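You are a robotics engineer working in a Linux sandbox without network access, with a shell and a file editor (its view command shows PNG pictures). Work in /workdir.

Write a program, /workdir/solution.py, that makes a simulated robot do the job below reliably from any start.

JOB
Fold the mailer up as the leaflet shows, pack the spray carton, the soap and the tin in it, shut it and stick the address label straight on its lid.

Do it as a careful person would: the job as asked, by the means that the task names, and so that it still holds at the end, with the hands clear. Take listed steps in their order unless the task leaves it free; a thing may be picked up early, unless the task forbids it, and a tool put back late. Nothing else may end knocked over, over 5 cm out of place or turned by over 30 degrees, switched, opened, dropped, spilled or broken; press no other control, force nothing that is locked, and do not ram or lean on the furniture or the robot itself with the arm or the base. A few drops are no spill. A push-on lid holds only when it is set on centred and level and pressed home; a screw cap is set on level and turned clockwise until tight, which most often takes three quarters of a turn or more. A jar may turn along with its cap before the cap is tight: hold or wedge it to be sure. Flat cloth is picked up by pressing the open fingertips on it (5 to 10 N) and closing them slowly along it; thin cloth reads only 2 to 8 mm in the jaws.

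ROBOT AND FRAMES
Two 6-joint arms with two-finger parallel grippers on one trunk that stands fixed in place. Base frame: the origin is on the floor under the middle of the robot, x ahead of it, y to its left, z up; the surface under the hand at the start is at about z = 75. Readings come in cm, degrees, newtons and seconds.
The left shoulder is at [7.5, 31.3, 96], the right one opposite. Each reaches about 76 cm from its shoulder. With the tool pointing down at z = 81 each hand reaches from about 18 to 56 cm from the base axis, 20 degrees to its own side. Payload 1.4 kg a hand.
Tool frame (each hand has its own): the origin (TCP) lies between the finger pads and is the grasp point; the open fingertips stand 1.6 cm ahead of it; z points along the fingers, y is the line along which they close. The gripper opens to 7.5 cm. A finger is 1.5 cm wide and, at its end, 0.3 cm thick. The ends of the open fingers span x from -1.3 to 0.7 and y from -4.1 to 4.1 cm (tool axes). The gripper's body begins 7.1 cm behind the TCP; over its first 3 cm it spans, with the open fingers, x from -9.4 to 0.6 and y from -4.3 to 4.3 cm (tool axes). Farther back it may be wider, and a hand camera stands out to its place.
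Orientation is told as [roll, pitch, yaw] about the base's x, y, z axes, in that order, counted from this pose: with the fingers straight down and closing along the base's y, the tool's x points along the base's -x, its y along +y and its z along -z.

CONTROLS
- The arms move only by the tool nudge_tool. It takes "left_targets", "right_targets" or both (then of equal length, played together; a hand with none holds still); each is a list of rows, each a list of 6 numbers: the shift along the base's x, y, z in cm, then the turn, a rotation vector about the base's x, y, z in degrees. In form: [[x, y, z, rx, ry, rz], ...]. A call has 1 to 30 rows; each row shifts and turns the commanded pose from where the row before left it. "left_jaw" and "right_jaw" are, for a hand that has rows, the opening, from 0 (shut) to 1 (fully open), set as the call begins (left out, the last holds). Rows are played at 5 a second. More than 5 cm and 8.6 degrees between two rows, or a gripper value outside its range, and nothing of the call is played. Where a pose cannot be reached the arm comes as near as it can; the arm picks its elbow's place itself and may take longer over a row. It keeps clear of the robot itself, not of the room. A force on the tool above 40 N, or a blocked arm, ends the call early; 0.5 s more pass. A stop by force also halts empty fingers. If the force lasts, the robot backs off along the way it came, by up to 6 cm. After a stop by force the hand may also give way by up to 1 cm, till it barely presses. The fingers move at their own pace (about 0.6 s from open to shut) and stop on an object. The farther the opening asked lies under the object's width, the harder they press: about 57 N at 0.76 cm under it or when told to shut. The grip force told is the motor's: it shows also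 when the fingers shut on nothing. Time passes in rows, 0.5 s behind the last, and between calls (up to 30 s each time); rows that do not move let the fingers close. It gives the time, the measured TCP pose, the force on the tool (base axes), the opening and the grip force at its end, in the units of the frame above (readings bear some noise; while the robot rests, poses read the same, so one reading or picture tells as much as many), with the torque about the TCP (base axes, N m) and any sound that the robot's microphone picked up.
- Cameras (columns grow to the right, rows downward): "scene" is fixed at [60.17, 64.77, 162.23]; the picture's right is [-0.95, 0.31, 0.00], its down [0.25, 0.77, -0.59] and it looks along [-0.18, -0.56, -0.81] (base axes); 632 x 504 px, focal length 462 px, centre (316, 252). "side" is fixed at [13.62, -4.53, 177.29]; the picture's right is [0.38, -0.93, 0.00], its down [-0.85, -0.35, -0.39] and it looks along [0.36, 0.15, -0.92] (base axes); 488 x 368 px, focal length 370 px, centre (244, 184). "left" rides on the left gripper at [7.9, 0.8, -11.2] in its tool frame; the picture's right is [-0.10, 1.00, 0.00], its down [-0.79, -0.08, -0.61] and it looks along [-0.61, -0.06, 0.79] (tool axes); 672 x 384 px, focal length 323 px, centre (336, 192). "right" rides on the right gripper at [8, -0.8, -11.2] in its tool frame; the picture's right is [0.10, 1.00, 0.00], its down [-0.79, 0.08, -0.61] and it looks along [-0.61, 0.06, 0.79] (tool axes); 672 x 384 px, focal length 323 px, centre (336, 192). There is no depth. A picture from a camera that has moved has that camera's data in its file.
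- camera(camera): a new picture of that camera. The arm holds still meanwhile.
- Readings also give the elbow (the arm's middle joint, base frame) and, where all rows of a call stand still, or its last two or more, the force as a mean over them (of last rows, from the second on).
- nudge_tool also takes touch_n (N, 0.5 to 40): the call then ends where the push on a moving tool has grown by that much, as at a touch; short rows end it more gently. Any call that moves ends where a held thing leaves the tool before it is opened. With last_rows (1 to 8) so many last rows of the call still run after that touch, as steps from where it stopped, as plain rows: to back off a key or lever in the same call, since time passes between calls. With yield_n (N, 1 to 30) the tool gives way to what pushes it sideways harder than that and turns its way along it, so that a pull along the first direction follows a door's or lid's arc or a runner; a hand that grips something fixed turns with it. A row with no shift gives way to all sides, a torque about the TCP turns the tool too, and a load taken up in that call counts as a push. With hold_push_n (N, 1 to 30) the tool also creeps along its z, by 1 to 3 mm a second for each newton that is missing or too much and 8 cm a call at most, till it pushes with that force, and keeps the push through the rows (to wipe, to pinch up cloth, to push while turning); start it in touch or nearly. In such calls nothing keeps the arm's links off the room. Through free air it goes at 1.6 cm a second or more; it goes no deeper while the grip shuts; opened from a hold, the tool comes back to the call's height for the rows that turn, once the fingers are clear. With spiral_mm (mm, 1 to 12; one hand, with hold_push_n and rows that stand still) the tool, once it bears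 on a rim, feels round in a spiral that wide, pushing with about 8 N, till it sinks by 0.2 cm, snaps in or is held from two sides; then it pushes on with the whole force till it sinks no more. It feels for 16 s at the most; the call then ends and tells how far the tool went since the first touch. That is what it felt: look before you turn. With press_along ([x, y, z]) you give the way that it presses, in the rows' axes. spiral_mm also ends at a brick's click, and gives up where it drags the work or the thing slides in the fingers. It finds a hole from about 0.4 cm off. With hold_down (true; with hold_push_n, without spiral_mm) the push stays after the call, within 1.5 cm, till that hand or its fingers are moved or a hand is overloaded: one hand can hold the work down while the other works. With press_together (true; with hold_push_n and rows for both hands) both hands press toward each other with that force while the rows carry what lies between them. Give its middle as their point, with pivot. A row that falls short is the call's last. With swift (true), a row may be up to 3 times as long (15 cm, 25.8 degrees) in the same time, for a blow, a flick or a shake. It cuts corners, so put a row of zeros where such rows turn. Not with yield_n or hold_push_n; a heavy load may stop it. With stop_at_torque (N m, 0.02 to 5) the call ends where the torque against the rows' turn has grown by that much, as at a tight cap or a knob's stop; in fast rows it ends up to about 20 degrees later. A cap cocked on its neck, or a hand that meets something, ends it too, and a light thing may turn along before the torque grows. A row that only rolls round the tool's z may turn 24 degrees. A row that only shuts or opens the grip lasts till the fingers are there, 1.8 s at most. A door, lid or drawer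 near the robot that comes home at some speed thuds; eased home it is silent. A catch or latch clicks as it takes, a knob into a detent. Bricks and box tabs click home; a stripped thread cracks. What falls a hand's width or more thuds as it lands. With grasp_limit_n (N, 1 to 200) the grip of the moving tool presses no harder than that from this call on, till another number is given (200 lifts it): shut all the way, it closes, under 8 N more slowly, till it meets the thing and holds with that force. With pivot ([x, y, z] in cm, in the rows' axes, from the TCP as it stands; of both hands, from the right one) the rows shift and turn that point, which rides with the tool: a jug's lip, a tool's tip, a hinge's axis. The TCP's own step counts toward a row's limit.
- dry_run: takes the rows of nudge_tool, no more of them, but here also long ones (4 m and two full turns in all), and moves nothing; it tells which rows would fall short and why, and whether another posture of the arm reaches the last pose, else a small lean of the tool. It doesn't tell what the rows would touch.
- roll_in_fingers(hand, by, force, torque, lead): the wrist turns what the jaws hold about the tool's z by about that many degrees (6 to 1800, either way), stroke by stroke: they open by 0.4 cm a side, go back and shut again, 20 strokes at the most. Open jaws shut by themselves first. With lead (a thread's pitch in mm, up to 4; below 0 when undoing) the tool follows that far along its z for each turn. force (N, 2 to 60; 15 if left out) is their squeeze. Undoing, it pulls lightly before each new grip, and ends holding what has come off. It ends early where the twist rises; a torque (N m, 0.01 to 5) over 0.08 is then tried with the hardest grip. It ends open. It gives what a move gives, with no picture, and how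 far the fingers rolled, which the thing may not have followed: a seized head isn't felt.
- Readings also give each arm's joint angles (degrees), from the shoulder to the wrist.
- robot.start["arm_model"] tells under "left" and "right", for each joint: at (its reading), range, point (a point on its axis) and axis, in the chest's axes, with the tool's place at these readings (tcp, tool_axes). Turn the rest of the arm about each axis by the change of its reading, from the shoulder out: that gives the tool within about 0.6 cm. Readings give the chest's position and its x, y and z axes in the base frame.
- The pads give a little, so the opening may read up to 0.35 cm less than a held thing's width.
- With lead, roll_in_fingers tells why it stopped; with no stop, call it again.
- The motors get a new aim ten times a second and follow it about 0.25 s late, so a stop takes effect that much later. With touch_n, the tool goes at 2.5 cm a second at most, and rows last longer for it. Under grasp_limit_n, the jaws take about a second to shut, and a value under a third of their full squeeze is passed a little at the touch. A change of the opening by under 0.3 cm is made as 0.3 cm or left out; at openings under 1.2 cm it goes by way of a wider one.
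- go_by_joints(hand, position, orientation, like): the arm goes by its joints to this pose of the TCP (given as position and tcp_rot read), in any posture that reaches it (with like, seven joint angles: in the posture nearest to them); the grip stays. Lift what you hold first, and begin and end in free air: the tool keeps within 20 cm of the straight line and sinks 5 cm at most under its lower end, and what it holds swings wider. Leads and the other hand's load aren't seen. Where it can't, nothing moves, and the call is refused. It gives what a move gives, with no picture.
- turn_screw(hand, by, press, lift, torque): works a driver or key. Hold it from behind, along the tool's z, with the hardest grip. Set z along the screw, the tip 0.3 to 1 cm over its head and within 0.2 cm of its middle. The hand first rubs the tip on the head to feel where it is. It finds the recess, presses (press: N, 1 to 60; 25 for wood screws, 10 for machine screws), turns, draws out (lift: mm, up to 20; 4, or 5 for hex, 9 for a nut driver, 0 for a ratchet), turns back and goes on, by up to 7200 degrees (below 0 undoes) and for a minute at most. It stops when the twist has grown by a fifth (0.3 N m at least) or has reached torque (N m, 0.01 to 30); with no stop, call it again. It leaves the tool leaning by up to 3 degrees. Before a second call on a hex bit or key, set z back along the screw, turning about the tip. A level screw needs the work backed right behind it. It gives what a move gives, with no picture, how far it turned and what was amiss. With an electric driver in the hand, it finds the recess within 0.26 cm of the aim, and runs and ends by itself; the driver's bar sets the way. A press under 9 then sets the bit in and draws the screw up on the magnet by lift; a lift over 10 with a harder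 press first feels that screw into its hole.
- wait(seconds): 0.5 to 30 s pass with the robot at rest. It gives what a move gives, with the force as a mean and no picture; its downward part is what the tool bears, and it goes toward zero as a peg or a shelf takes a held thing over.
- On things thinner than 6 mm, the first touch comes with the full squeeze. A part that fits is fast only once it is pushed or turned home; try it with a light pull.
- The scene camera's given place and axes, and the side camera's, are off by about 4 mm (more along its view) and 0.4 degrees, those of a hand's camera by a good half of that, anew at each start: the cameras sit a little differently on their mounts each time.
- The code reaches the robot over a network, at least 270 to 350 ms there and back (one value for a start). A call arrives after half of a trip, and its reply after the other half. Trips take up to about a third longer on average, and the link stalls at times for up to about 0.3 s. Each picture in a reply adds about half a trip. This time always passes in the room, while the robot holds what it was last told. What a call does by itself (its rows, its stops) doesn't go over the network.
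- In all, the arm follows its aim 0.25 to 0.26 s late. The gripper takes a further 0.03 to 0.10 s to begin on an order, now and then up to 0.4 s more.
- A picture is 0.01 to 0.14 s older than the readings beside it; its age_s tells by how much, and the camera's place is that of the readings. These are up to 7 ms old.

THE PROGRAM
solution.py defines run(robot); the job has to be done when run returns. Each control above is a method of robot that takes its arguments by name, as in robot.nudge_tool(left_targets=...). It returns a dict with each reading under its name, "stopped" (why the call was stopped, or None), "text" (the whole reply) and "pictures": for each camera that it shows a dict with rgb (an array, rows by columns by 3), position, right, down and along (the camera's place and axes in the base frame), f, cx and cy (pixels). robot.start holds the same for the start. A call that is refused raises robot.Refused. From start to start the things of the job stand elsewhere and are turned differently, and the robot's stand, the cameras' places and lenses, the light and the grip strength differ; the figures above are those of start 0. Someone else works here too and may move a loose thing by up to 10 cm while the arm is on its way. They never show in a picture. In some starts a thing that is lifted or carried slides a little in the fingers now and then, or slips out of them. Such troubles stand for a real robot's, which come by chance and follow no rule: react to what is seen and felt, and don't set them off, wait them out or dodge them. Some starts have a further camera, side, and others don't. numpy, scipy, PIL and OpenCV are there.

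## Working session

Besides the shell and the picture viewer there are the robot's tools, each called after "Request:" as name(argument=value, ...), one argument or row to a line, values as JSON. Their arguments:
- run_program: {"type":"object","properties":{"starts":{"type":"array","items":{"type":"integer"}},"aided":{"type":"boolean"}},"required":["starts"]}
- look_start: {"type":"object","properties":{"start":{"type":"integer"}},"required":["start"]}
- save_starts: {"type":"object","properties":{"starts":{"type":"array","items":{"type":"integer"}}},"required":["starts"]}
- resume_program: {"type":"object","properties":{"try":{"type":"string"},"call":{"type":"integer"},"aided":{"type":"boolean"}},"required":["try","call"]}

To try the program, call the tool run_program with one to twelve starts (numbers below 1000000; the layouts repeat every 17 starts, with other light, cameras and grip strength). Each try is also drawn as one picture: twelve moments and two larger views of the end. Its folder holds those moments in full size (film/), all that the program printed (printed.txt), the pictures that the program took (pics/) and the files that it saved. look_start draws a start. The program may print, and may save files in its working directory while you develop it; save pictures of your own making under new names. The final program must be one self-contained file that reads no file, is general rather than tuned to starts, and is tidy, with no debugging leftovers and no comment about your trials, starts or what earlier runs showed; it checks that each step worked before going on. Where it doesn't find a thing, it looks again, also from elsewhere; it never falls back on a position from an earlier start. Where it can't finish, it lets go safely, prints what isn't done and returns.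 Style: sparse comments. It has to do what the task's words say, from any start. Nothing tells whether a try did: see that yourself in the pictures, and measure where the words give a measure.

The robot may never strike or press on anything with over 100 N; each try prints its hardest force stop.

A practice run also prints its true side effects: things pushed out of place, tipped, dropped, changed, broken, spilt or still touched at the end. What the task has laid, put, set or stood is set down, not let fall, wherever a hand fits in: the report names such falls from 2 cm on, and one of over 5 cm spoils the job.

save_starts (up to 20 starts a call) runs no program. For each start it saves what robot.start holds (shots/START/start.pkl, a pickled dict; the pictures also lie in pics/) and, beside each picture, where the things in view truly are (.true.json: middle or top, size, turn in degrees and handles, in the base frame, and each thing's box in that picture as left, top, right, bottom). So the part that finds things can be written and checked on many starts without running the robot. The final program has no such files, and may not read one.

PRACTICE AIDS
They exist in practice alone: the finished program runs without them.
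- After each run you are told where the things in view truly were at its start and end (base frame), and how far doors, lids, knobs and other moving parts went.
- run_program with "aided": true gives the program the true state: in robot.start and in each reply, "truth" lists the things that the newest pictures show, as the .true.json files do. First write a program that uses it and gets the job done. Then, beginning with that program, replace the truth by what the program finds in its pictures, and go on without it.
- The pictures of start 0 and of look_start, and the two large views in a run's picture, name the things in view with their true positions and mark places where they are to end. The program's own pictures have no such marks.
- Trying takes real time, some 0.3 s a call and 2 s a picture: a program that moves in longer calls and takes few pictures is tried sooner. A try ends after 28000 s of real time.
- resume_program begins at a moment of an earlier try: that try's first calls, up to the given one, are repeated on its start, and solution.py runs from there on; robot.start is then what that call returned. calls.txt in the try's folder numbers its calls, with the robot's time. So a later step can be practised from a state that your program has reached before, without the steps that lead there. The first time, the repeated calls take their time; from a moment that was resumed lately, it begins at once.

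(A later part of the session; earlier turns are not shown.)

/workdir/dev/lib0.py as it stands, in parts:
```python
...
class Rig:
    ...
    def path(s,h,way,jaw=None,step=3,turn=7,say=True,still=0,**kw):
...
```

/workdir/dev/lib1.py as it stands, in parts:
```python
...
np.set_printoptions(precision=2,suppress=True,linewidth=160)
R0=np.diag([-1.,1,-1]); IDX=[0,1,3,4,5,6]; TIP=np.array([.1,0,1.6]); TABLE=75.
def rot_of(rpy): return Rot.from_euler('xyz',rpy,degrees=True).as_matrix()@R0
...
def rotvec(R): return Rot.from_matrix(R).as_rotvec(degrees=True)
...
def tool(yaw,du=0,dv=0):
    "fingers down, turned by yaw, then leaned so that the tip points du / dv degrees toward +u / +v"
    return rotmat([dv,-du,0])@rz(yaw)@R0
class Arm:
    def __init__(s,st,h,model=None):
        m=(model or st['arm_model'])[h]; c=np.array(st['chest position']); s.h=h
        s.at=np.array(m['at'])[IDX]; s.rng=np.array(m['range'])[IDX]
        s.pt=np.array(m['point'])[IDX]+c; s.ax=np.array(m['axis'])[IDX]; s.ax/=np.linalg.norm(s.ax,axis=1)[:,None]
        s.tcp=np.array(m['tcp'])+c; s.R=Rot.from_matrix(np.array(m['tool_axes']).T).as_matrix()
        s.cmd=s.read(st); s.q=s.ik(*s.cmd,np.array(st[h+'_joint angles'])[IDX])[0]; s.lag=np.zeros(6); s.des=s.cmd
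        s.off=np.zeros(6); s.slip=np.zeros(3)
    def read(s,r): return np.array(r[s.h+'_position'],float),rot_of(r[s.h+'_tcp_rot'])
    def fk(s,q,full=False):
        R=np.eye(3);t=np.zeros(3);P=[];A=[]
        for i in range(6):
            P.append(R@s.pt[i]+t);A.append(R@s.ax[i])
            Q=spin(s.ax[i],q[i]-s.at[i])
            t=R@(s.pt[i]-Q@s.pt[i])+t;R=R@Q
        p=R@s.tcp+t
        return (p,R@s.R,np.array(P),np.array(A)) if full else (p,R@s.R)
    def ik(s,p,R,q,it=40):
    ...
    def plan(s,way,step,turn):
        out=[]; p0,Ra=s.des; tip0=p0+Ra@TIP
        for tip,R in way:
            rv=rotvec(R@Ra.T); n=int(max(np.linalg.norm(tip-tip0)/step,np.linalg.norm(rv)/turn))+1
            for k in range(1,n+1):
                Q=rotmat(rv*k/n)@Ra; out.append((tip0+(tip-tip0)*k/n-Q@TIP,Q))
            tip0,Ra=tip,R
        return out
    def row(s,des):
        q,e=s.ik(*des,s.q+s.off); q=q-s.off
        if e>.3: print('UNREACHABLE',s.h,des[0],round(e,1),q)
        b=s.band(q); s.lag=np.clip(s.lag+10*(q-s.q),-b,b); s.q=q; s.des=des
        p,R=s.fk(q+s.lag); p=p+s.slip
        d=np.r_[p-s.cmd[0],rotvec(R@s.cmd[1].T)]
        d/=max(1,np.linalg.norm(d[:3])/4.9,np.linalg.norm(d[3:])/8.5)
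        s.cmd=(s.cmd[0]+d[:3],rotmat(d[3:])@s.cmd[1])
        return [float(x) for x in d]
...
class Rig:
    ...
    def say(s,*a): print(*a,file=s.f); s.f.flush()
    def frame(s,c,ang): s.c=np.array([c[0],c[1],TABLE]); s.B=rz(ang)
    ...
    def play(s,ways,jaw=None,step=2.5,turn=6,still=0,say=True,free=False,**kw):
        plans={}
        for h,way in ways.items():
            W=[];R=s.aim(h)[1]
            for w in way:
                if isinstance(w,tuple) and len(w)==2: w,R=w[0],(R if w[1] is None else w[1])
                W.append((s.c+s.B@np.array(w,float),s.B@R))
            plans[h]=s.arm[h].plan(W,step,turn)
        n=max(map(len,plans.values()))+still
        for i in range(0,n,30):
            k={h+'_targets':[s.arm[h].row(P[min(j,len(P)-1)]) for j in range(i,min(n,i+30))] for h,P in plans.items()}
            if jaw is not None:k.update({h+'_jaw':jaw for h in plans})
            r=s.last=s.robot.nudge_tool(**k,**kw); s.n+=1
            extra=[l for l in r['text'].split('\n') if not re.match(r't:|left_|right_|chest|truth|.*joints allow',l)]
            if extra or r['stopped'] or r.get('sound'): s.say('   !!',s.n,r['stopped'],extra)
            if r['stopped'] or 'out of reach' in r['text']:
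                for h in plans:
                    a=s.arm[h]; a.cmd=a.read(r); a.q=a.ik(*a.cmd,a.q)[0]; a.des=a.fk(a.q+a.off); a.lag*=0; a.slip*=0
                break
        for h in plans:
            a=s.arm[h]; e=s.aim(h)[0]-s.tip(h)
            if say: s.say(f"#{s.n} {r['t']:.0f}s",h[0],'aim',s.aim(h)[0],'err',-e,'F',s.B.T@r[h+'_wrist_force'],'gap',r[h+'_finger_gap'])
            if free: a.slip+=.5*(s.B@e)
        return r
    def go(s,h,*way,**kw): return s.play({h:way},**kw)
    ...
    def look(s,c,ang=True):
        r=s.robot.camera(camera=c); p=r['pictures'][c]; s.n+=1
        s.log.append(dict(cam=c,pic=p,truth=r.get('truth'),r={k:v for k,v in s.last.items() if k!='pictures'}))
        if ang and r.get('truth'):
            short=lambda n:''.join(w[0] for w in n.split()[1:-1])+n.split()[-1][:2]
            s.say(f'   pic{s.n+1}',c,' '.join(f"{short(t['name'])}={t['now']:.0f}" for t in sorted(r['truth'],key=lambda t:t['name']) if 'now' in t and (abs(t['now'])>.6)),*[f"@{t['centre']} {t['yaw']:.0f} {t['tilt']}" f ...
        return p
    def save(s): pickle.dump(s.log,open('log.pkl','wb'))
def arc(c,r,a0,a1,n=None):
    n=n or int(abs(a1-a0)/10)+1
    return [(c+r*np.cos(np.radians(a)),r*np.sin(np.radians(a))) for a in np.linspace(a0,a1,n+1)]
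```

```bash
cd /workdir; cat > dev/e6.py <<'EOF'
import sys; sys.path.insert(0,'/workdir/dev')
from lib1 import *
def run(robot):
    g=Rig(robot); g.frame([38,0],0)
    def dry(h,way,step=1):
        a=g.arm[h]; P=a.plan([(g.c+g.B@np.array(p,float),g.B@R) for p,R in way],1e3,1e3)
        rows=[];p0,R0_=a.cmd
        for p,R in P: rows.append([float(x) for x in np.r_[p-p0,rotvec(R@R0_.T)]]); p0,R0_=p,R
        r=robot.dry_run(**{h+'_targets':rows}); return r
    g.play({'left':[((0,25,15),tool(0))],'right':[((0,-30,15),tool(0))]},jaw=0,free=True,say=False)
    first=True
    for yl,ll,yr,lr in((0,0,0,0),(0,20,0,20),(0,40,0,40),(-90,0,90,0),(-90,30,90,30),(-45,30,45,30),(50,0,-50,0),(50,30,-50,30)):
        g.go('left',((0,3,6),tool(yl,0,-ll)),say=False)
        R=tool(yr,0,lr)
        r=dry('right',[((0,-26+i,6),R) for i in range(30)])
        g.say(yl,ll,yr,lr,r['text'][:900 if first else 200]); 
        if first: g.say(list(r)); first=False
    g.go('left',((0,30,15),tool(0)),say=False)
    for yaw,du in((0,0),(90,0),(90,15),(90,-15),(0,-15),(45,0)):
      for y in(0,-15):
        r=dry('right',[((-5-i,y,1),tool(yaw,du)) for i in range(30)])
        g.say('shelf',yaw,du,y,r['text'][:150])
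    D=[]
    rng=np.random.default_rng(0); a=g.arm['right']
    for k in range(4):
        R=tool(rng.uniform(0,90),rng.uniform(-10,20),rng.uniform(-10,30))
        g.go('right',((-3,-8,4),R),say=False); g.go('right',(-3,-8,-2.5),step=1,say=False)
        for d in((1.5,0,0),(-1.5,0,0),(0,1.5,0),(0,-1.5,0),(0,0,1)):
            r=g.go('right',np.array((-3,-8,-2.5))+d,still=3,say=False)
            q=a.ik(*a.read(r),a.q)[0]; qc=a.ik(*a.cmd,a.q)[0]; p,_,P,A=a.fk(q,True)
            tau=np.cross(A,(p-P)/100)@r['right_wrist_force']+A@r['right_moment']
            D.append((tau,np.radians(qc-q)))
        g.go('right',(-3,-8,4),say=False)
    D=np.array(D)
    for j in range(6): g.say(j,np.polyfit(D[:,1,j],-D[:,0,j],1),np.corrcoef(D[:,1,j],-D[:,0,j])[0,1],D[:,0,j].std())
EOF
cp dev/e6.py solution.py
```

```text
(no output)
```

Request:
run_program(
  starts=[8],
  aided=true,
)

```text
start 8: the program ran to its end; ended at 94 s after 62 calls; force stops 0; side effects: none; picture: runs/012_start8/film.png
truly, at the start (base frame, cm): mailer middle [35.7, 1.1, 75.1], turned -94.0 degrees; spray carton middle [59.0, 26.3, 75.9], turned 156.0 degrees; mailer inside top [36.1, 1.1, 75.3], turned -94.0 degrees; soap middle [39.8, -31.9, 75.8], turned 88.0 degrees; tin middle [43.0, 31.1, 75.8], turned 151.0 degrees; address label middle [53.4, -26.9, 82.5], turned -92.0 degrees; mailer left front ear middle [27.7, 13.8, 75.1], turned to -0.0 degrees (shut 90.0, open 0.0); mailer right outer wall middle [34.7, -12.2, 75.1], turned to -0.0 degrees (shut 90.0, open 0.0); mailer right wall top middle [34.4, -15.9, 75.1], turned to 0.0 degrees (shut 90.0, open 0.0); mailer right front ear middle [25.9, -10.2, 75.1], turned to -0.0 degrees (shut 90.0, open 0.0);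 mailer left outer wall middle [36.7, 14.4, 75.1], turned to -0.0 degrees (shut 90.0, open 0.0); mailer right inner wall middle [34.2, -19.6, 75.1], turned to 0.0 degrees (shut 90.0, open 0.0); mailer left wall top middle [37.0, 18.1, 75.1], turned to 0.0 degrees (shut 90.0, open 0.0); mailer front wall middle [26.7, 1.8, 75.1], turned to -0.0 degrees (shut 90.0, open 0.0); mailer left inner wall middle [37.3, 21.9, 75.1], turned to 0.0 degrees (shut 90.0, open 0.0); mailer right back ear middle [43.8, -11.5, 75.1], turned to 0.0 degrees (shut 90.0, open 0.0)
truly, at the end (base frame, cm): mailer middle [38.0, 2.5, 75.2], turned -92.0 degrees; spray carton middle [59.0, 26.3, 75.9], turned 156.0 degrees; mailer inside top [38.4, 2.5, 75.3], turned -92.0 degrees; soap middle [39.8, -31.9, 75.8], turned 88.0 degrees; tin middle [43.0, 31.1, 75.8], turned 151.0 degrees; address label middle [53.4, -26.9, 82.5], turned -92.0 degrees; mailer right outer wall middle [37.5, -10.8, 75.2], turned to 0.0 degrees (shut 90.0, open 0.0); mailer right front ear middle [28.6, -9.2, 75.2], turned to 0.1 degrees (shut 90.0, open 0.0); mailer right wall top middle [37.4, -14.6, 75.2], turned to 0.1 degrees (shut 90.0, open 0.0); mailer right inner wall middle [37.3, -18.3, 75.2], turned to -0.0 degrees (shut 90.0, open 0.0); mailer right back ear middle [46.5, -9.8, 75.2], turned to 0.1 degrees (shut 90.0, open 0.0); mailer front wall middle [28.9, 2.8, 75.2], turned to 0.0 degrees (shut 90.0, open 0.0); mailer back wall middle [47.1, 2.2, 75.2], turned to 0.0 degrees (shut 90.0, open 0.0); mailer left inner wall middle [38.7, 23.3, 75.2], turned to 0.0 degrees (shut 90.0, open 0.0); mailer left wall top middle [38.5, 19.6, 75.1], turned to 0.0 degrees (shut 90.0, open 0.0); mailer right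 lid wing middle [55.6, -9.4, 75.2], turned to 0.1 degrees (shut 90.0, open 0.0)
truly, parts that move: mailer left front ear turns from 90 (shut) to 0 (open) degrees: -0 at the start, -0 to -0 on the way, -0 at the end; mailer right outer wall turns from 90 (shut) to 0 (open) degrees: -0 at the start, -0 to -0 on the way, 0 at the end; mailer right wall top turns from 90 (shut) to 0 (open) degrees: 0 at the start, 0 to 0.1 on the way, 0.1 at the end; mailer right front ear turns from 90 (shut) to 0 (open) degrees: -0 at the start, -0 to 0.1 on the way, 0.1 at the end; mailer left outer wall turns from 90 (shut) to 0 (open) degrees: -0 at the start, -0 to -0 on the way, -0 at the end; mailer right inner wall turns from 90 (shut) to 0 (open) degrees: 0 at the start, 0 to 0 on the way, -0 at the end; mailer left wall top turns from 90 (shut) to 0 (open) degrees: 0 at the start, 0 to 0 on the way, 0 at the end; mailer front wall turns from 90 (shut) to 0 (open) degrees: -0 at the start, -0 to 0.1 on the way, 0 at the end
```

```bash
cd /workdir; cat runs/012*/o.txt
```

```text
0 0 0 0 right hand would fall short: row 16, 17, 18, 19, 20, 21, 22, 23, 24, 25, 26, 27, 28, 29, 30 (row 16: the arm would meet the other arm; short by 0.5 cm and 0.0 degrees; no clear posture reaches the last pose from here)
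['stopped', 'text', 'right hand would fall short', 'truth', 'pictures']
0 20 0 20 right hand would fall short: row 29, 30 (row 29: the arm would meet the other arm; short by 0.6 cm and 0.0 degrees; no clear posture reaches the last pose from here; it does with the tool turned by [1
0 40 0 40 every row is in reach
-90 0 90 0 right hand would fall short: row 8, 9, 10, 11, 12, 13, 14, 15, 16, 17, 18, 19, 20, 21, 22, 23, 24, 25, 26, 27, 28, 29, 30 (row 8: the arm would meet the other arm; short by 1.1 cm and 0.0 degrees; no 
-90 30 90 30 right hand would fall short: row 27, 28, 29, 30 (row 27: the arm would meet the other arm; short by 1.2 cm and 0.0 degrees; no clear posture reaches the last pose from here; it does with the tool turn
-45 30 45 30 right hand would fall short: row 29, 30 (row 29: the arm would meet the other arm; short by 0.8 cm and 0.0 degrees; no clear posture reaches the last pose from here; it does with the tool turned by [1
50 0 -50 0 right hand would fall short: row 22, 23, 24, 25, 26, 27, 28, 29, 30 (row 22: the arm would meet the other arm; short by 0.3 cm and 0.0 degrees; no clear posture reaches the last pose from here; it doe
50 30 -50 30 every row is in reach
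shelf 0 0 0 right hand would fall short: row 18, 19, 20, 21, 22, 23, 24, 25, 26, 27, 28, 29, 30 (row 18: the arm would meet the robot's body; short by 0.9 cm and 
shelf 0 0 -15 right hand would fall short: row 18, 19, 20, 21, 22, 23, 24, 25, 26, 27, 28, 29, 30 (row 18: the arm would meet the robot's body; short by 1.0 cm and 
shelf 90 0 0 right hand would fall short: row 14, 15, 16, 17, 18, 19, 20, 21, 22, 23, 24, 25, 26, 27, 28, 29, 30 (row 14: the arm would meet the robot's body; shor
shelf 90 0 -15 right hand would fall short: row 14, 15, 16, 17, 18, 19, 20, 21, 22, 23, 24, 25, 26, 27, 28, 29, 30 (row 14: the arm would meet the robot's body; shor
shelf 90 15 0 right hand would fall short: row 12, 13, 14, 15, 16, 17, 18, 19, 20, 21, 22, 23, 24, 25, 26, 27, 28, 29, 30 (row 12: the arm would meet the robot's bo
shelf 90 15 -15 right hand would fall short: row 12, 13, 14, 15, 16, 17, 18, 19, 20, 21, 22, 23, 24, 25, 26, 27, 28, 29, 30 (row 12: the arm would meet the robot's bo
shelf 90 -15 0 right hand would fall short: row 17, 18, 19, 20, 21, 22, 23, 24, 25, 26, 27, 28, 29, 30 (row 17: the arm would meet the robot's body; short by 1.3 cm 
shelf 90 -15 -15 right hand would fall short: row 17, 18, 19, 20, 21, 22, 23, 24, 25, 26, 27, 28, 29, 30 (row 17: the arm would meet the robot's body; short by 1.3 cm 
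shelf 0 -15 0 right hand would fall short: row 19, 20, 21, 22, 23, 24, 25, 26, 27, 28, 29, 30 (row 19: the arm would meet the robot's body; short by 1.1 cm and 0.0 
shelf 0 -15 -15 right hand would fall short: row 19, 20, 21, 22, 23, 24, 25, 26, 27, 28, 29, 30 (row 19: the arm would meet the robot's body; short by 1.2 cm and 0.0 
shelf 45 0 0 right hand would fall short: row 16, 17, 18, 19, 20, 21, 22, 23, 24, 25, 26, 27, 28, 29, 30 (row 16: the arm would meet the robot's body; short by 1.2
shelf 45 0 -15 right hand would fall short: row 16, 17, 18, 19, 20, 21, 22, 23, 24, 25, 26, 27, 28, 29, 30 (row 16: the arm would meet the robot's body; short by 1.2
0 [64.17  0.05] 0.973002710386647 0.9990717903192395
1 [49.41  1.26] 0.6978598908257548 1.4332825571850367
2 [82.17 -0.35] 0.892628359562178 1.2718849576279694
3 [12.95 -0.06] 0.7209796682104311 1.0306078087482529
4 [11.18 -0.05] 0.9146423099481189 0.5665061056704237
5 [ 9.24 -0.02] 0.8994307307716584 0.15477477412452248
```

```bash
cd /workdir; python3 - <<'EOF'
s=open('dev/lib1.py').read()
s=s.replace("s.off=np.zeros(6); s.slip=np.zeros(3)","s.off=np.zeros(6); s.slip=np.zeros(3); s.F=np.zeros(3)")
s=s.replace("""tip0=p0+Ra@TIP
        for tip,R in way:
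            rv=rotvec(R@Ra.T); n=int(max(np.linalg.norm(tip-tip0)/step,np.linalg.norm(rv)/turn))+1""","""tip0=p0+Ra@TIP; F0=s.F
        for tip,R,F in way:
            rv=rotvec(R@Ra.T); n=int(max(np.linalg.norm(tip-tip0)/step,np.linalg.norm(rv)/turn,np.linalg.norm(F-F0)/2.5))+1""")
s=s.replace("-Q@TIP,Q))\n            tip0,Ra=tip,R","-Q@TIP,Q,F0+(F-F0)*k/n))\n            tip0,Ra,F0=tip,R,F")
s=s.replace("q,e=s.ik(*des,s.q+s.off)","s.F=des[2]; des=des[:2]; q,e=s.ik(*des,s.q+s.off)")
s=s.replace("p,R=s.fk(q+s.lag); p=p+s.slip","p,R,P,A=s.fk(q,True); tau=np.cross(A,(p+R@TIP-P)/100)@s.F\n        p,R=s.fk(q+s.lag+np.degrees(tau/KP)); p=p+s.slip")
s=s.replace("TABLE=75.","TABLE=75.; KP=np.array([75,80,80,13,10.5,10])")
s=s.replace("""                if isinstance(w,tuple) and len(w)==2: w,R=w[0],(R if w[1] is None else w[1])
                W.append((s.c+s.B@np.array(w,float),s.B@R))""","""                F=(0,0,0)
                if np.ndim(w[0]): w,R,F=w[0],(R if w[1] is None else w[1]),(w[2] if len(w)>2 else F)
                W.append((s.c+s.B@np.array(w,float),s.B@R,s.B@np.array(F,float)))""")
s=s.replace("a.lag*=0; a.slip*=0","a.lag*=0; a.slip*=0; a.F=np.zeros(3)")
s=s.replace("""        if ang and r.get('truth'):
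""","""        if ang and r.get('truth'):
            m=[f"@{t['centre']} {t['yaw']:.0f} {t['tilt']}" for t in r['truth'] if t['name']=='mailer']; new=m!=getattr(s,'m',0); s.m=m
""").replace("""*[f"@{t['centre']} {t['yaw']:.0f} {t['tilt']}" for t in r['truth'] if t['name']=='mailer'])""","*(m if new else []))")
open('dev/lib1.py','w').write(s)
EOF
cat > dev/e5.py <<'EOF'
import sys; sys.path.insert(0,'/workdir/dev')
from lib1 import *
def run(robot):
    g=Rig(robot); T={t['name']:t for t in robot.start['truth']}
    g.frame(T['mailer']['centre'],T['mailer']['yaw']+90)
    V=-3.5
    g.play({'left':[((4,5,10),tool(-20,0,-42))],'right':[((-13.5,V,10),tool(90,8,0))]},jaw=0,free=True,say=False)
    g.go('left',(4,1,2),step=1.5,free=True,say=False); g.go('left',(4,1,0),((4,1,0),None,(0,0,-16)),step=.7)
    g.go('right',(-13.6,V,1.2),step=1.5,free=True,say=False);  g.go('right',((-13.6,V,0),None,(0,0,-3)),step=.4)
    z=g.tip('right')[2]
    g.go('right',((-12.7,V,z),None,(7,0,-3)),step=.3,still=2)
    u=g.tip('right')[0]
    g.go('right',((u,V,z),None,(7,0,0)),((u+.1,V,z+1.2),None,(7,0,0)),step=.4); g.look('right')
    g.go('right',((u+.7,V,z+3),None,(6,0,-2)),step=.4); g.look('right')
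    g.go('right',((u+2,V,z+4.7),tool(90,30,0),(4,0,-3)),step=.4); g.look('right')
    def sweep(a0,a1,r=5):
        return [((u,V-1,zz+.3),tool(90,float(np.interp(a,[60,90,180],[30,25,0])),float(np.interp(a,[60,130],[0,25])))) for (u,zz),a in zip(arc(-5.64,r,180-a0,180-a1,5),np.linspace(a0,a1,6))]
    prev=55
    for a in(60,85,110,130,150,170):
        g.go('right',*sweep(prev,a),step=1); g.look('right')
        g.go('right',*sweep(a,25),step=1.5,say=False); g.look('right'); prev=25
    g.last=robot.wait(seconds=20); g.look('right'); g.look('scene')
    g.save()
EOF
cp dev/e5.py solution.py
```

```text
(no output)
```

Request:
run_program(
  starts=[3],
  aided=true,
)

```text
start 3: the program ran to its end; ended at 88 s after 39 calls; force stops 0; side effects: order box is still touched; picture: runs/013_start3/film.png
truly, at the start (base frame, cm): mailer middle [40.2, 9.3, 75.1], turned -89.0 degrees; spray carton middle [42.0, 47.9, 75.9], turned -149.0 degrees; mailer inside top [40.6, 9.3, 75.3], turned -89.0 degrees; soap middle [31.4, -19.2, 75.8], turned 57.0 degrees; tin middle [29.3, 31.5, 75.8], turned 24.0 degrees; address label middle [54.8, -23.6, 82.5], turned -67.0 degrees; mailer left front ear middle [30.9, 21.1, 75.1], turned to -0.0 degrees (shut 90.0, open 0.0); mailer right front ear middle [31.5, -2.9, 75.1], turned to -0.0 degrees (shut 90.0, open 0.0); mailer left outer wall middle [39.9, 22.6, 75.1], turned to -0.0 degrees (shut 90.0, open 0.0); mailer left wall top middle [39.8, 26.3, 75.1], turned to 0.0 degrees (shut 90.0, open 0.0); mailer left inner wall middle [39.7, 30.1, 75.1], turned to 0.0 degrees (shut 90.0, open 0.0); mailer front wall middle [31.1, 9.1, 75.1], turned to 0.0 degrees (shut 90.0, open 0.0); mailer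 right wall top middle [40.6, -7.8, 75.1], turned to 0.0 degrees (shut 90.0, open 0.0); mailer right outer wall middle [40.5, -4.0, 75.1], turned to -0.0 degrees (shut 90.0, open 0.0); mailer right inner wall middle [40.6, -11.5, 75.1], turned to 0.0 degrees (shut 90.0, open 0.0); mailer left back ear middle [48.9, 21.5, 75.1], turned to 0.0 degrees (shut 90.0, open 0.0)
truly, at the end (base frame, cm): mailer middle [40.3, 9.2, 75.1], turned -88.0 degrees; spray carton middle [42.0, 47.9, 75.9], turned -149.0 degrees; mailer inside top [40.7, 9.2, 75.3], turned -88.0 degrees; soap middle [31.4, -19.2, 75.8], turned 57.0 degrees; tin middle [29.3, 31.5, 75.8], turned 24.0 degrees; address label middle [54.8, -23.6, 82.5], turned -67.0 degrees; mailer back wall middle [49.4, 9.5, 75.1], turned to 0.0 degrees (shut 90.0, open 0.0); mailer front wall middle [31.2, 9.0, 75.2], turned to 0.3 degrees (shut 90.0, open 0.0); mailer right front ear middle [31.6, -3.0, 75.2], turned to 0.0 degrees (shut 90.0, open 0.0); mailer left back ear middle [48.9, 21.5, 75.2], turned to 0.0 degrees (shut 90.0, open 0.0); mailer left outer wall middle [39.9, 22.5, 75.2], turned to 0.1 degrees (shut 90.0, open 0.0); mailer right outer wall middle [40.6, -4.1, 75.2], turned to 0.1 degrees (shut 90.0, open 0.0); mailer lid middle [58.3, 9.7, 75.2], turned to -0.0 degrees (shut 90.0, open 0.0); mailer right back ear middle [49.6, -2.5, 75.2], turned to 0.1 degrees (shut 90.0, open 0.0); mailer left wall top middle [39.8, 26.3, 75.2], turned to -0.0 degrees (shut 90.0, open 0.0); mailer right wall top middle [40.8, -7.9, 75.2], turned to -0.0 degrees (shut 90.0, open 0.0)
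truly, parts that move: mailer left front ear turns from 90 (shut) to 0 (open) degrees: -0 at the start, -0 to -0 on the way, 0 at the end; mailer right front ear turns from 90 (shut) to 0 (open) degrees: -0 at the start, -0 to -0 on the way, 0 at the end; mailer left outer wall turns from 90 (shut) to 0 (open) degrees: -0 at the start, -0 to 0.2 on the way, 0.1 at the end; mailer left wall top turns from 90 (shut) to 0 (open) degrees: 0 at the start, 0 to 0 on the way, -0 at the end; mailer left inner wall turns from 90 (shut) to 0 (open) degrees: 0 at the start, 0 to 0 on the way, 0 at the end; mailer front wall turns from 90 (shut) to 0 (open) degrees: 0 at the start, 0 to 0.3 on the way, 0.3 at the end; mailer right wall top turns from 90 (shut) to 0 (open) degrees: 0 at the start, 0 to 0 on the way, -0 at the end; mailer right outer wall turns from 90 (shut) to 0 (open) degrees: -0 at the start, -0 to 0.1 on the way, 0.1 at the end
```

```bash
cd /workdir; cat runs/013*/o.txt
```

```text
#3 9s l aim [4. 1. 0.] err [-0.16  0.06 -0.2 ] F [-1.08  0.92 17.  ] gap 0.0
#5 13s r aim [-13.6  -3.5   0. ] err [-0.34 -0.39  0.24] F [ 0.47 -1.91  6.2 ] gap 0.0
#6 15s r aim [-12.7   -3.5    0.24] err [ 0.01 -0.68  0.08] F [-9.26 -3.24  4.  ] gap 0.0
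#7 17s r aim [-12.59  -3.5    1.44] err [ 2.86 -0.54  0.39] F [ 0.6   0.09 -3.2 ] gap 0.0
   pic9 right  @[40.3, 9.2, 75.1] -88 0
#9 20s r aim [-11.99  -3.5    3.24] err [ 3.09 -0.11  0.58] F [-0.6  -0.09 -1.8 ] gap 0.0
   pic11 right 
#11 22s r aim [-10.69  -3.5    4.94] err [ 1.1  -0.18  0.02] F [ 1.36  3.18 -0.8 ] gap 0.0
   pic13 right 
#13 25s r aim [-8.14 -4.5   4.63] err [-0.11 -0.29 -0.1 ] F [-1.12 -1.28 -1.5 ] gap 0.0
   pic15 right 
   pic17 right 
#17 31s r aim [-6.08 -4.5   5.28] err [ 0.07 -0.07  0.39] F [ 1.47  3.87 -0.3 ] gap 0.0
   pic19 right 
   pic21 right 
#21 38s r aim [-3.93 -4.5   5.  ] err [ 0.04 -0.02  0.22] F [-1.3   0.12 -0.4 ] gap 0.0
   pic23 right 
   pic25 right 
#25 44s r aim [-2.43 -4.5   4.13] err [-0.24 -0.42 -0.54] F [-3.55 -2.94  0.4 ] gap 0.0
   pic27 right 
   pic29 right 
#29 53s r aim [-1.31 -4.5   2.8 ] err [-0.17 -0.22 -0.21] F [-5.67 -3.9   1.2 ] gap 0.0
   pic31 right 
   pic33 right 
#33 61s r aim [-0.72 -4.5   1.17] err [-0.1  -0.31 -0.23] F [-6.15 -2.79  1.8 ] gap 0.0
   pic35 right 
   pic37 right 
   pic38 right 
   pic39 scene 
```

```bash
cd /workdir; cat > dev/e7.py <<'EOF'
import sys; sys.path.insert(0,'/workdir/dev')
from lib1 import *
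def run(robot):
    g=Rig(robot); T={t['name']:t for t in robot.start['truth']}
    g.frame(T['mailer']['centre'],T['mailer']['yaw']+90)
    V=-3.5
    g.play({'left':[((4,5,10),tool(-20,0,-42))],'right':[((-13.5,V,10),tool(90,8,0))]},jaw=0,free=True,say=False)
    g.go('left',(4,1,2),step=1.5,free=True,say=False); g.go('left',(4,1,0),((4,1,0),None,(0,0,-16)),step=.7)
    for jaw,tilt,F,step,up in((0,8,4,2,0),(0,20,4,2,0),(0,20,7,.4,0),(0,20,7,2,2),(0,0,4,.4,0),(1,-8,4,.4,0),(1,-8,4,2,0),(1,-8,7,2,2)):
        g.say('--',jaw,tilt,F,step,up)
        R=tool(90,tilt,0); o=R@np.array([0,3.75*jaw,0]); o=o if o[0]>0 else -o
        g.go('right',(o+(-13.6,V,4),R),jaw=jaw,say=False)
        g.go('right',o+(-13.6,V,1.2),step=1.5,free=True,say=False);  g.go('right',(o+(-13.6,V,0),None,(0,0,-2)),step=.4,say=False)
        z=g.tip('right')[2]
        g.go('right',((o[0]-12.6,V,z),None,(max(F,6),0,-2)),step=.3,still=2)
        u=g.tip('right')[0]
        g.go('right',((u,V,z),None,(F,0,0)),say=False)
        g.go('right',((u+.25,V,z+1.8),None,(F,0,up)),step=step); g.look('right')
        g.go('right',(u-2.5,V,z+1.8),say=False); g.look('right')
    g.save()
EOF
cp dev/e7.py solution.py
```

```text
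(no output)
```

Request:
run_program(
  starts=[3],
  aided=true,
)

```text
start 3: the program ran to its end; ended at 103 s after 75 calls; force stops 0; side effects: order box is still touched; picture: runs/014_start3/film.png
truly, at the start (base frame, cm): mailer middle [40.2, 9.3, 75.1], turned -89.0 degrees; spray carton middle [42.0, 47.9, 75.9], turned -149.0 degrees; mailer inside top [40.6, 9.3, 75.3], turned -89.0 degrees; soap middle [31.4, -19.2, 75.8], turned 57.0 degrees; tin middle [29.3, 31.5, 75.8], turned 24.0 degrees; address label middle [54.8, -23.6, 82.5], turned -67.0 degrees; mailer left front ear middle [30.9, 21.1, 75.1], turned to -0.0 degrees (shut 90.0, open 0.0); mailer right front ear middle [31.5, -2.9, 75.1], turned to -0.0 degrees (shut 90.0, open 0.0); mailer left outer wall middle [39.9, 22.6, 75.1], turned to -0.0 degrees (shut 90.0, open 0.0); mailer left wall top middle [39.8, 26.3, 75.1], turned to 0.0 degrees (shut 90.0, open 0.0); mailer left inner wall middle [39.7, 30.1, 75.1], turned to 0.0 degrees (shut 90.0, open 0.0); mailer front wall middle [31.1, 9.1, 75.1], turned to 0.0 degrees (shut 90.0, open 0.0); mailer right wall top middle [40.6, -7.8, 75.1], turned to 0.0 degrees (shut 90.0, open 0.0); mailer right outer wall middle [40.5, -4.0, 75.1], turned to -0.0 degrees (shut 90.0, open 0.0); mailer right inner wall middle [40.6, -11.5, 75.1], turned to 0.0 degrees (shut 90.0, open 0.0); mailer left back ear middle [48.9, 21.5, 75.1], turned to 0.0 degrees (shut 90.0, open 0.0)
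truly, at the end (base frame, cm): mailer middle [40.5, 9.1, 75.1], turned -87.0 degrees; spray carton middle [42.0, 47.9, 75.9], turned -149.0 degrees; mailer inside top [40.9, 9.2, 75.3], turned -87.0 degrees; soap middle [31.4, -19.2, 75.8], turned 57.0 degrees; tin middle [29.3, 31.5, 75.8], turned 24.0 degrees; address label middle [54.8, -23.6, 82.5], turned -67.0 degrees; mailer front wall middle [31.5, 8.7, 75.2], turned to 0.0 degrees (shut 90.0, open 0.0); mailer back wall middle [49.7, 9.6, 75.1], turned to 0.0 degrees (shut 90.0, open 0.0); mailer right front ear middle [32.2, -3.3, 75.2], turned to 0.1 degrees (shut 90.0, open 0.0); mailer left back ear middle [48.9, 21.6, 75.2], turned to 0.0 degrees (shut 90.0, open 0.0); mailer right outer wall middle [41.2, -4.1, 75.2], turned to 0.1 degrees (shut 90.0, open 0.0); mailer left outer wall middle [39.9, 22.4, 75.2], turned to 0.3 degrees (shut 90.0, open 0.0); mailer lid middle [58.6, 10.0, 75.2], turned to 0.0 degrees (shut 90.0, open 0.0); mailer right wall top middle [41.4, -7.9, 75.2], turned to -0.1 degrees (shut 90.0, open 0.0); mailer right back ear middle [50.1, -2.4, 75.2], turned to 0.1 degrees (shut 90.0, open 0.0); mailer left wall top middle [39.7, 26.2, 75.2], turned to -0.0 degrees (shut 90.0, open 0.0)
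truly, parts that move: mailer left front ear turns from 90 (shut) to 0 (open) degrees: -0 at the start, -0 to -0 on the way, 0 at the end; mailer right front ear turns from 90 (shut) to 0 (open) degrees: -0 at the start, -0 to 0.1 on the way, 0.1 at the end; mailer left outer wall turns from 90 (shut) to 0 (open) degrees: -0 at the start, -0 to 0.3 on the way, 0.3 at the end; mailer left wall top turns from 90 (shut) to 0 (open) degrees: 0 at the start, 0 to 0 on the way, -0 at the end; mailer left inner wall turns from 90 (shut) to 0 (open) degrees: 0 at the start, 0 to 0 on the way, 0 at the end; mailer front wall turns from 90 (shut) to 0 (open) degrees: 0 at the start, 0 to 10.4 on the way, 0 at the end; mailer right wall top turns from 90 (shut) to 0 (open) degrees: 0 at the start, -0.1 to 0 on the way, -0.1 at the end; mailer right outer wall turns from 90 (shut) to 0 (open) degrees: -0 at the start, -0 to 0.1 on the way, 0.1 at the end
```

```bash
cd /workdir; cat runs/014*/o.txt
```

```text
#3 9s l aim [4. 1. 0.] err [-0.16  0.06 -0.2 ] F [-1.08  0.92 17.  ] gap 0.0
-- 0 8 4 2 0
#7 16s r aim [-12.6   -3.5    0.24] err [-0.19 -0.35  0.06] F [-9.36 -3.24  4.1 ] gap 0.0
#9 18s r aim [-12.54  -3.5    2.04] err [ 2.04 -0.07  0.71] F [ 2.11  6.16 -2.  ] gap 0.0
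   pic11 right fwa=1 @[40.2, 9.3, 75.1] -89 0
   pic13 right fwa=1
-- 0 20 4 2 0
#16 27s r aim [-12.6   -3.5    0.44] err [-0.24 -0.53  0.04] F [-7.78 -4.76  3.2 ] gap 0.0
#18 30s r aim [-12.59  -3.5    2.24] err [ 1.58 -0.06  0.86] F [-1.63 -1.87 -1.1 ] gap 0.0
   pic20 right fwa=1 @[40.2, 9.2, 75.1] -89 0
   pic22 right fwa=1
-- 0 20 7 0.4 0
#25 38s r aim [-12.6   -3.5    0.37] err [-0.17 -0.33  0.12] F [-9.36 -3.64  3.5 ] gap 0.0
#27 41s r aim [-12.52  -3.5    2.17] err [ 3.21 -0.27  1.72] F [ 0.01  0.5  -2.  ] gap 0.0
   pic29 right  @[40.4, 9.2, 75.1] -88 0
   pic31 right 
-- 0 20 7 2 2
#34 50s r aim [-12.6   -3.5    0.37] err [ 0.09 -0.53  0.16] F [-8.02 -1.06  4.  ] gap 0.0
#36 52s r aim [-12.26  -3.5    2.17] err [3.44 0.21 2.55] F [ 0.76  3.59 -1.6 ] gap 0.0
   pic38 right fwa=1 @[40.5, 9.2, 75.1] -87 0
   pic40 right fwa=1
-- 0 0 4 0.4 0
#43 62s r aim [-12.6  -3.5   0.1] err [ 0.2  -0.27  0.09] F [-8.15 -2.76  2.5 ] gap 0.0
#45 65s r aim [-12.15  -3.5    1.9 ] err [-0.11 -0.22 -0.41] F [-4.39  0.48 -3.8 ] gap 0.0
   pic47 right fwa=10 @[40.5, 9.1, 75.2] -87 0
   pic49 right  @[40.5, 9.1, 75.1] -87 0
-- 1 -8 4 0.4 0
#52 74s r aim [-8.89 -3.5   0.86] err [ 3.36 -0.51 -0.07] F [-3.58 -4.54  1.6 ] gap 7.51
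#54 78s r aim [-5.28 -3.5   2.66] err [ 1.31 -1.33  0.16] F [ 7.16  8.88 -2.2 ] gap 7.48
   pic56 right 
   pic58 right 
-- 1 -8 4 2 0
#61 86s r aim [-8.89 -3.5   0.82] err [ 3.28 -0.34 -0.09] F [-4.89 -5.02  1.9 ] gap 7.48
   !! 63 None ['right hand out of reach, approached as far as the arm can: row 1 (row 1: the arm would meet the other arm; short by 2.9 cm and 2.0 degrees)']
#63 89s r aim [-4.39 -4.04  1.34] err [-0. -0. -0.] F [-1.57  1.93 -0.2 ] gap 7.48
   pic65 right 
   pic67 right 
-- 1 -8 7 2 2
#70 98s r aim [-8.89 -3.5   0.67] err [ 4.51 -0.57 -0.08] F [-4.99 -5.31  2.5 ] gap 7.48
   !! 71 None ['right hand out of reach, approached as far as the arm can: row 2 (row 2: the arm would meet the other arm; short by 1.7 cm and 0.0 degrees)']
#72 100s r aim [-4.13 -3.5   2.47] err [ 4.06 -1.23 -0.67] F [ 8.74  8.15 -5.8 ] gap 7.51
   pic74 right  @[40.6, 9.1, 75.1] -87 0
   pic76 right  @[40.5, 9.1, 75.1] -87 0
```

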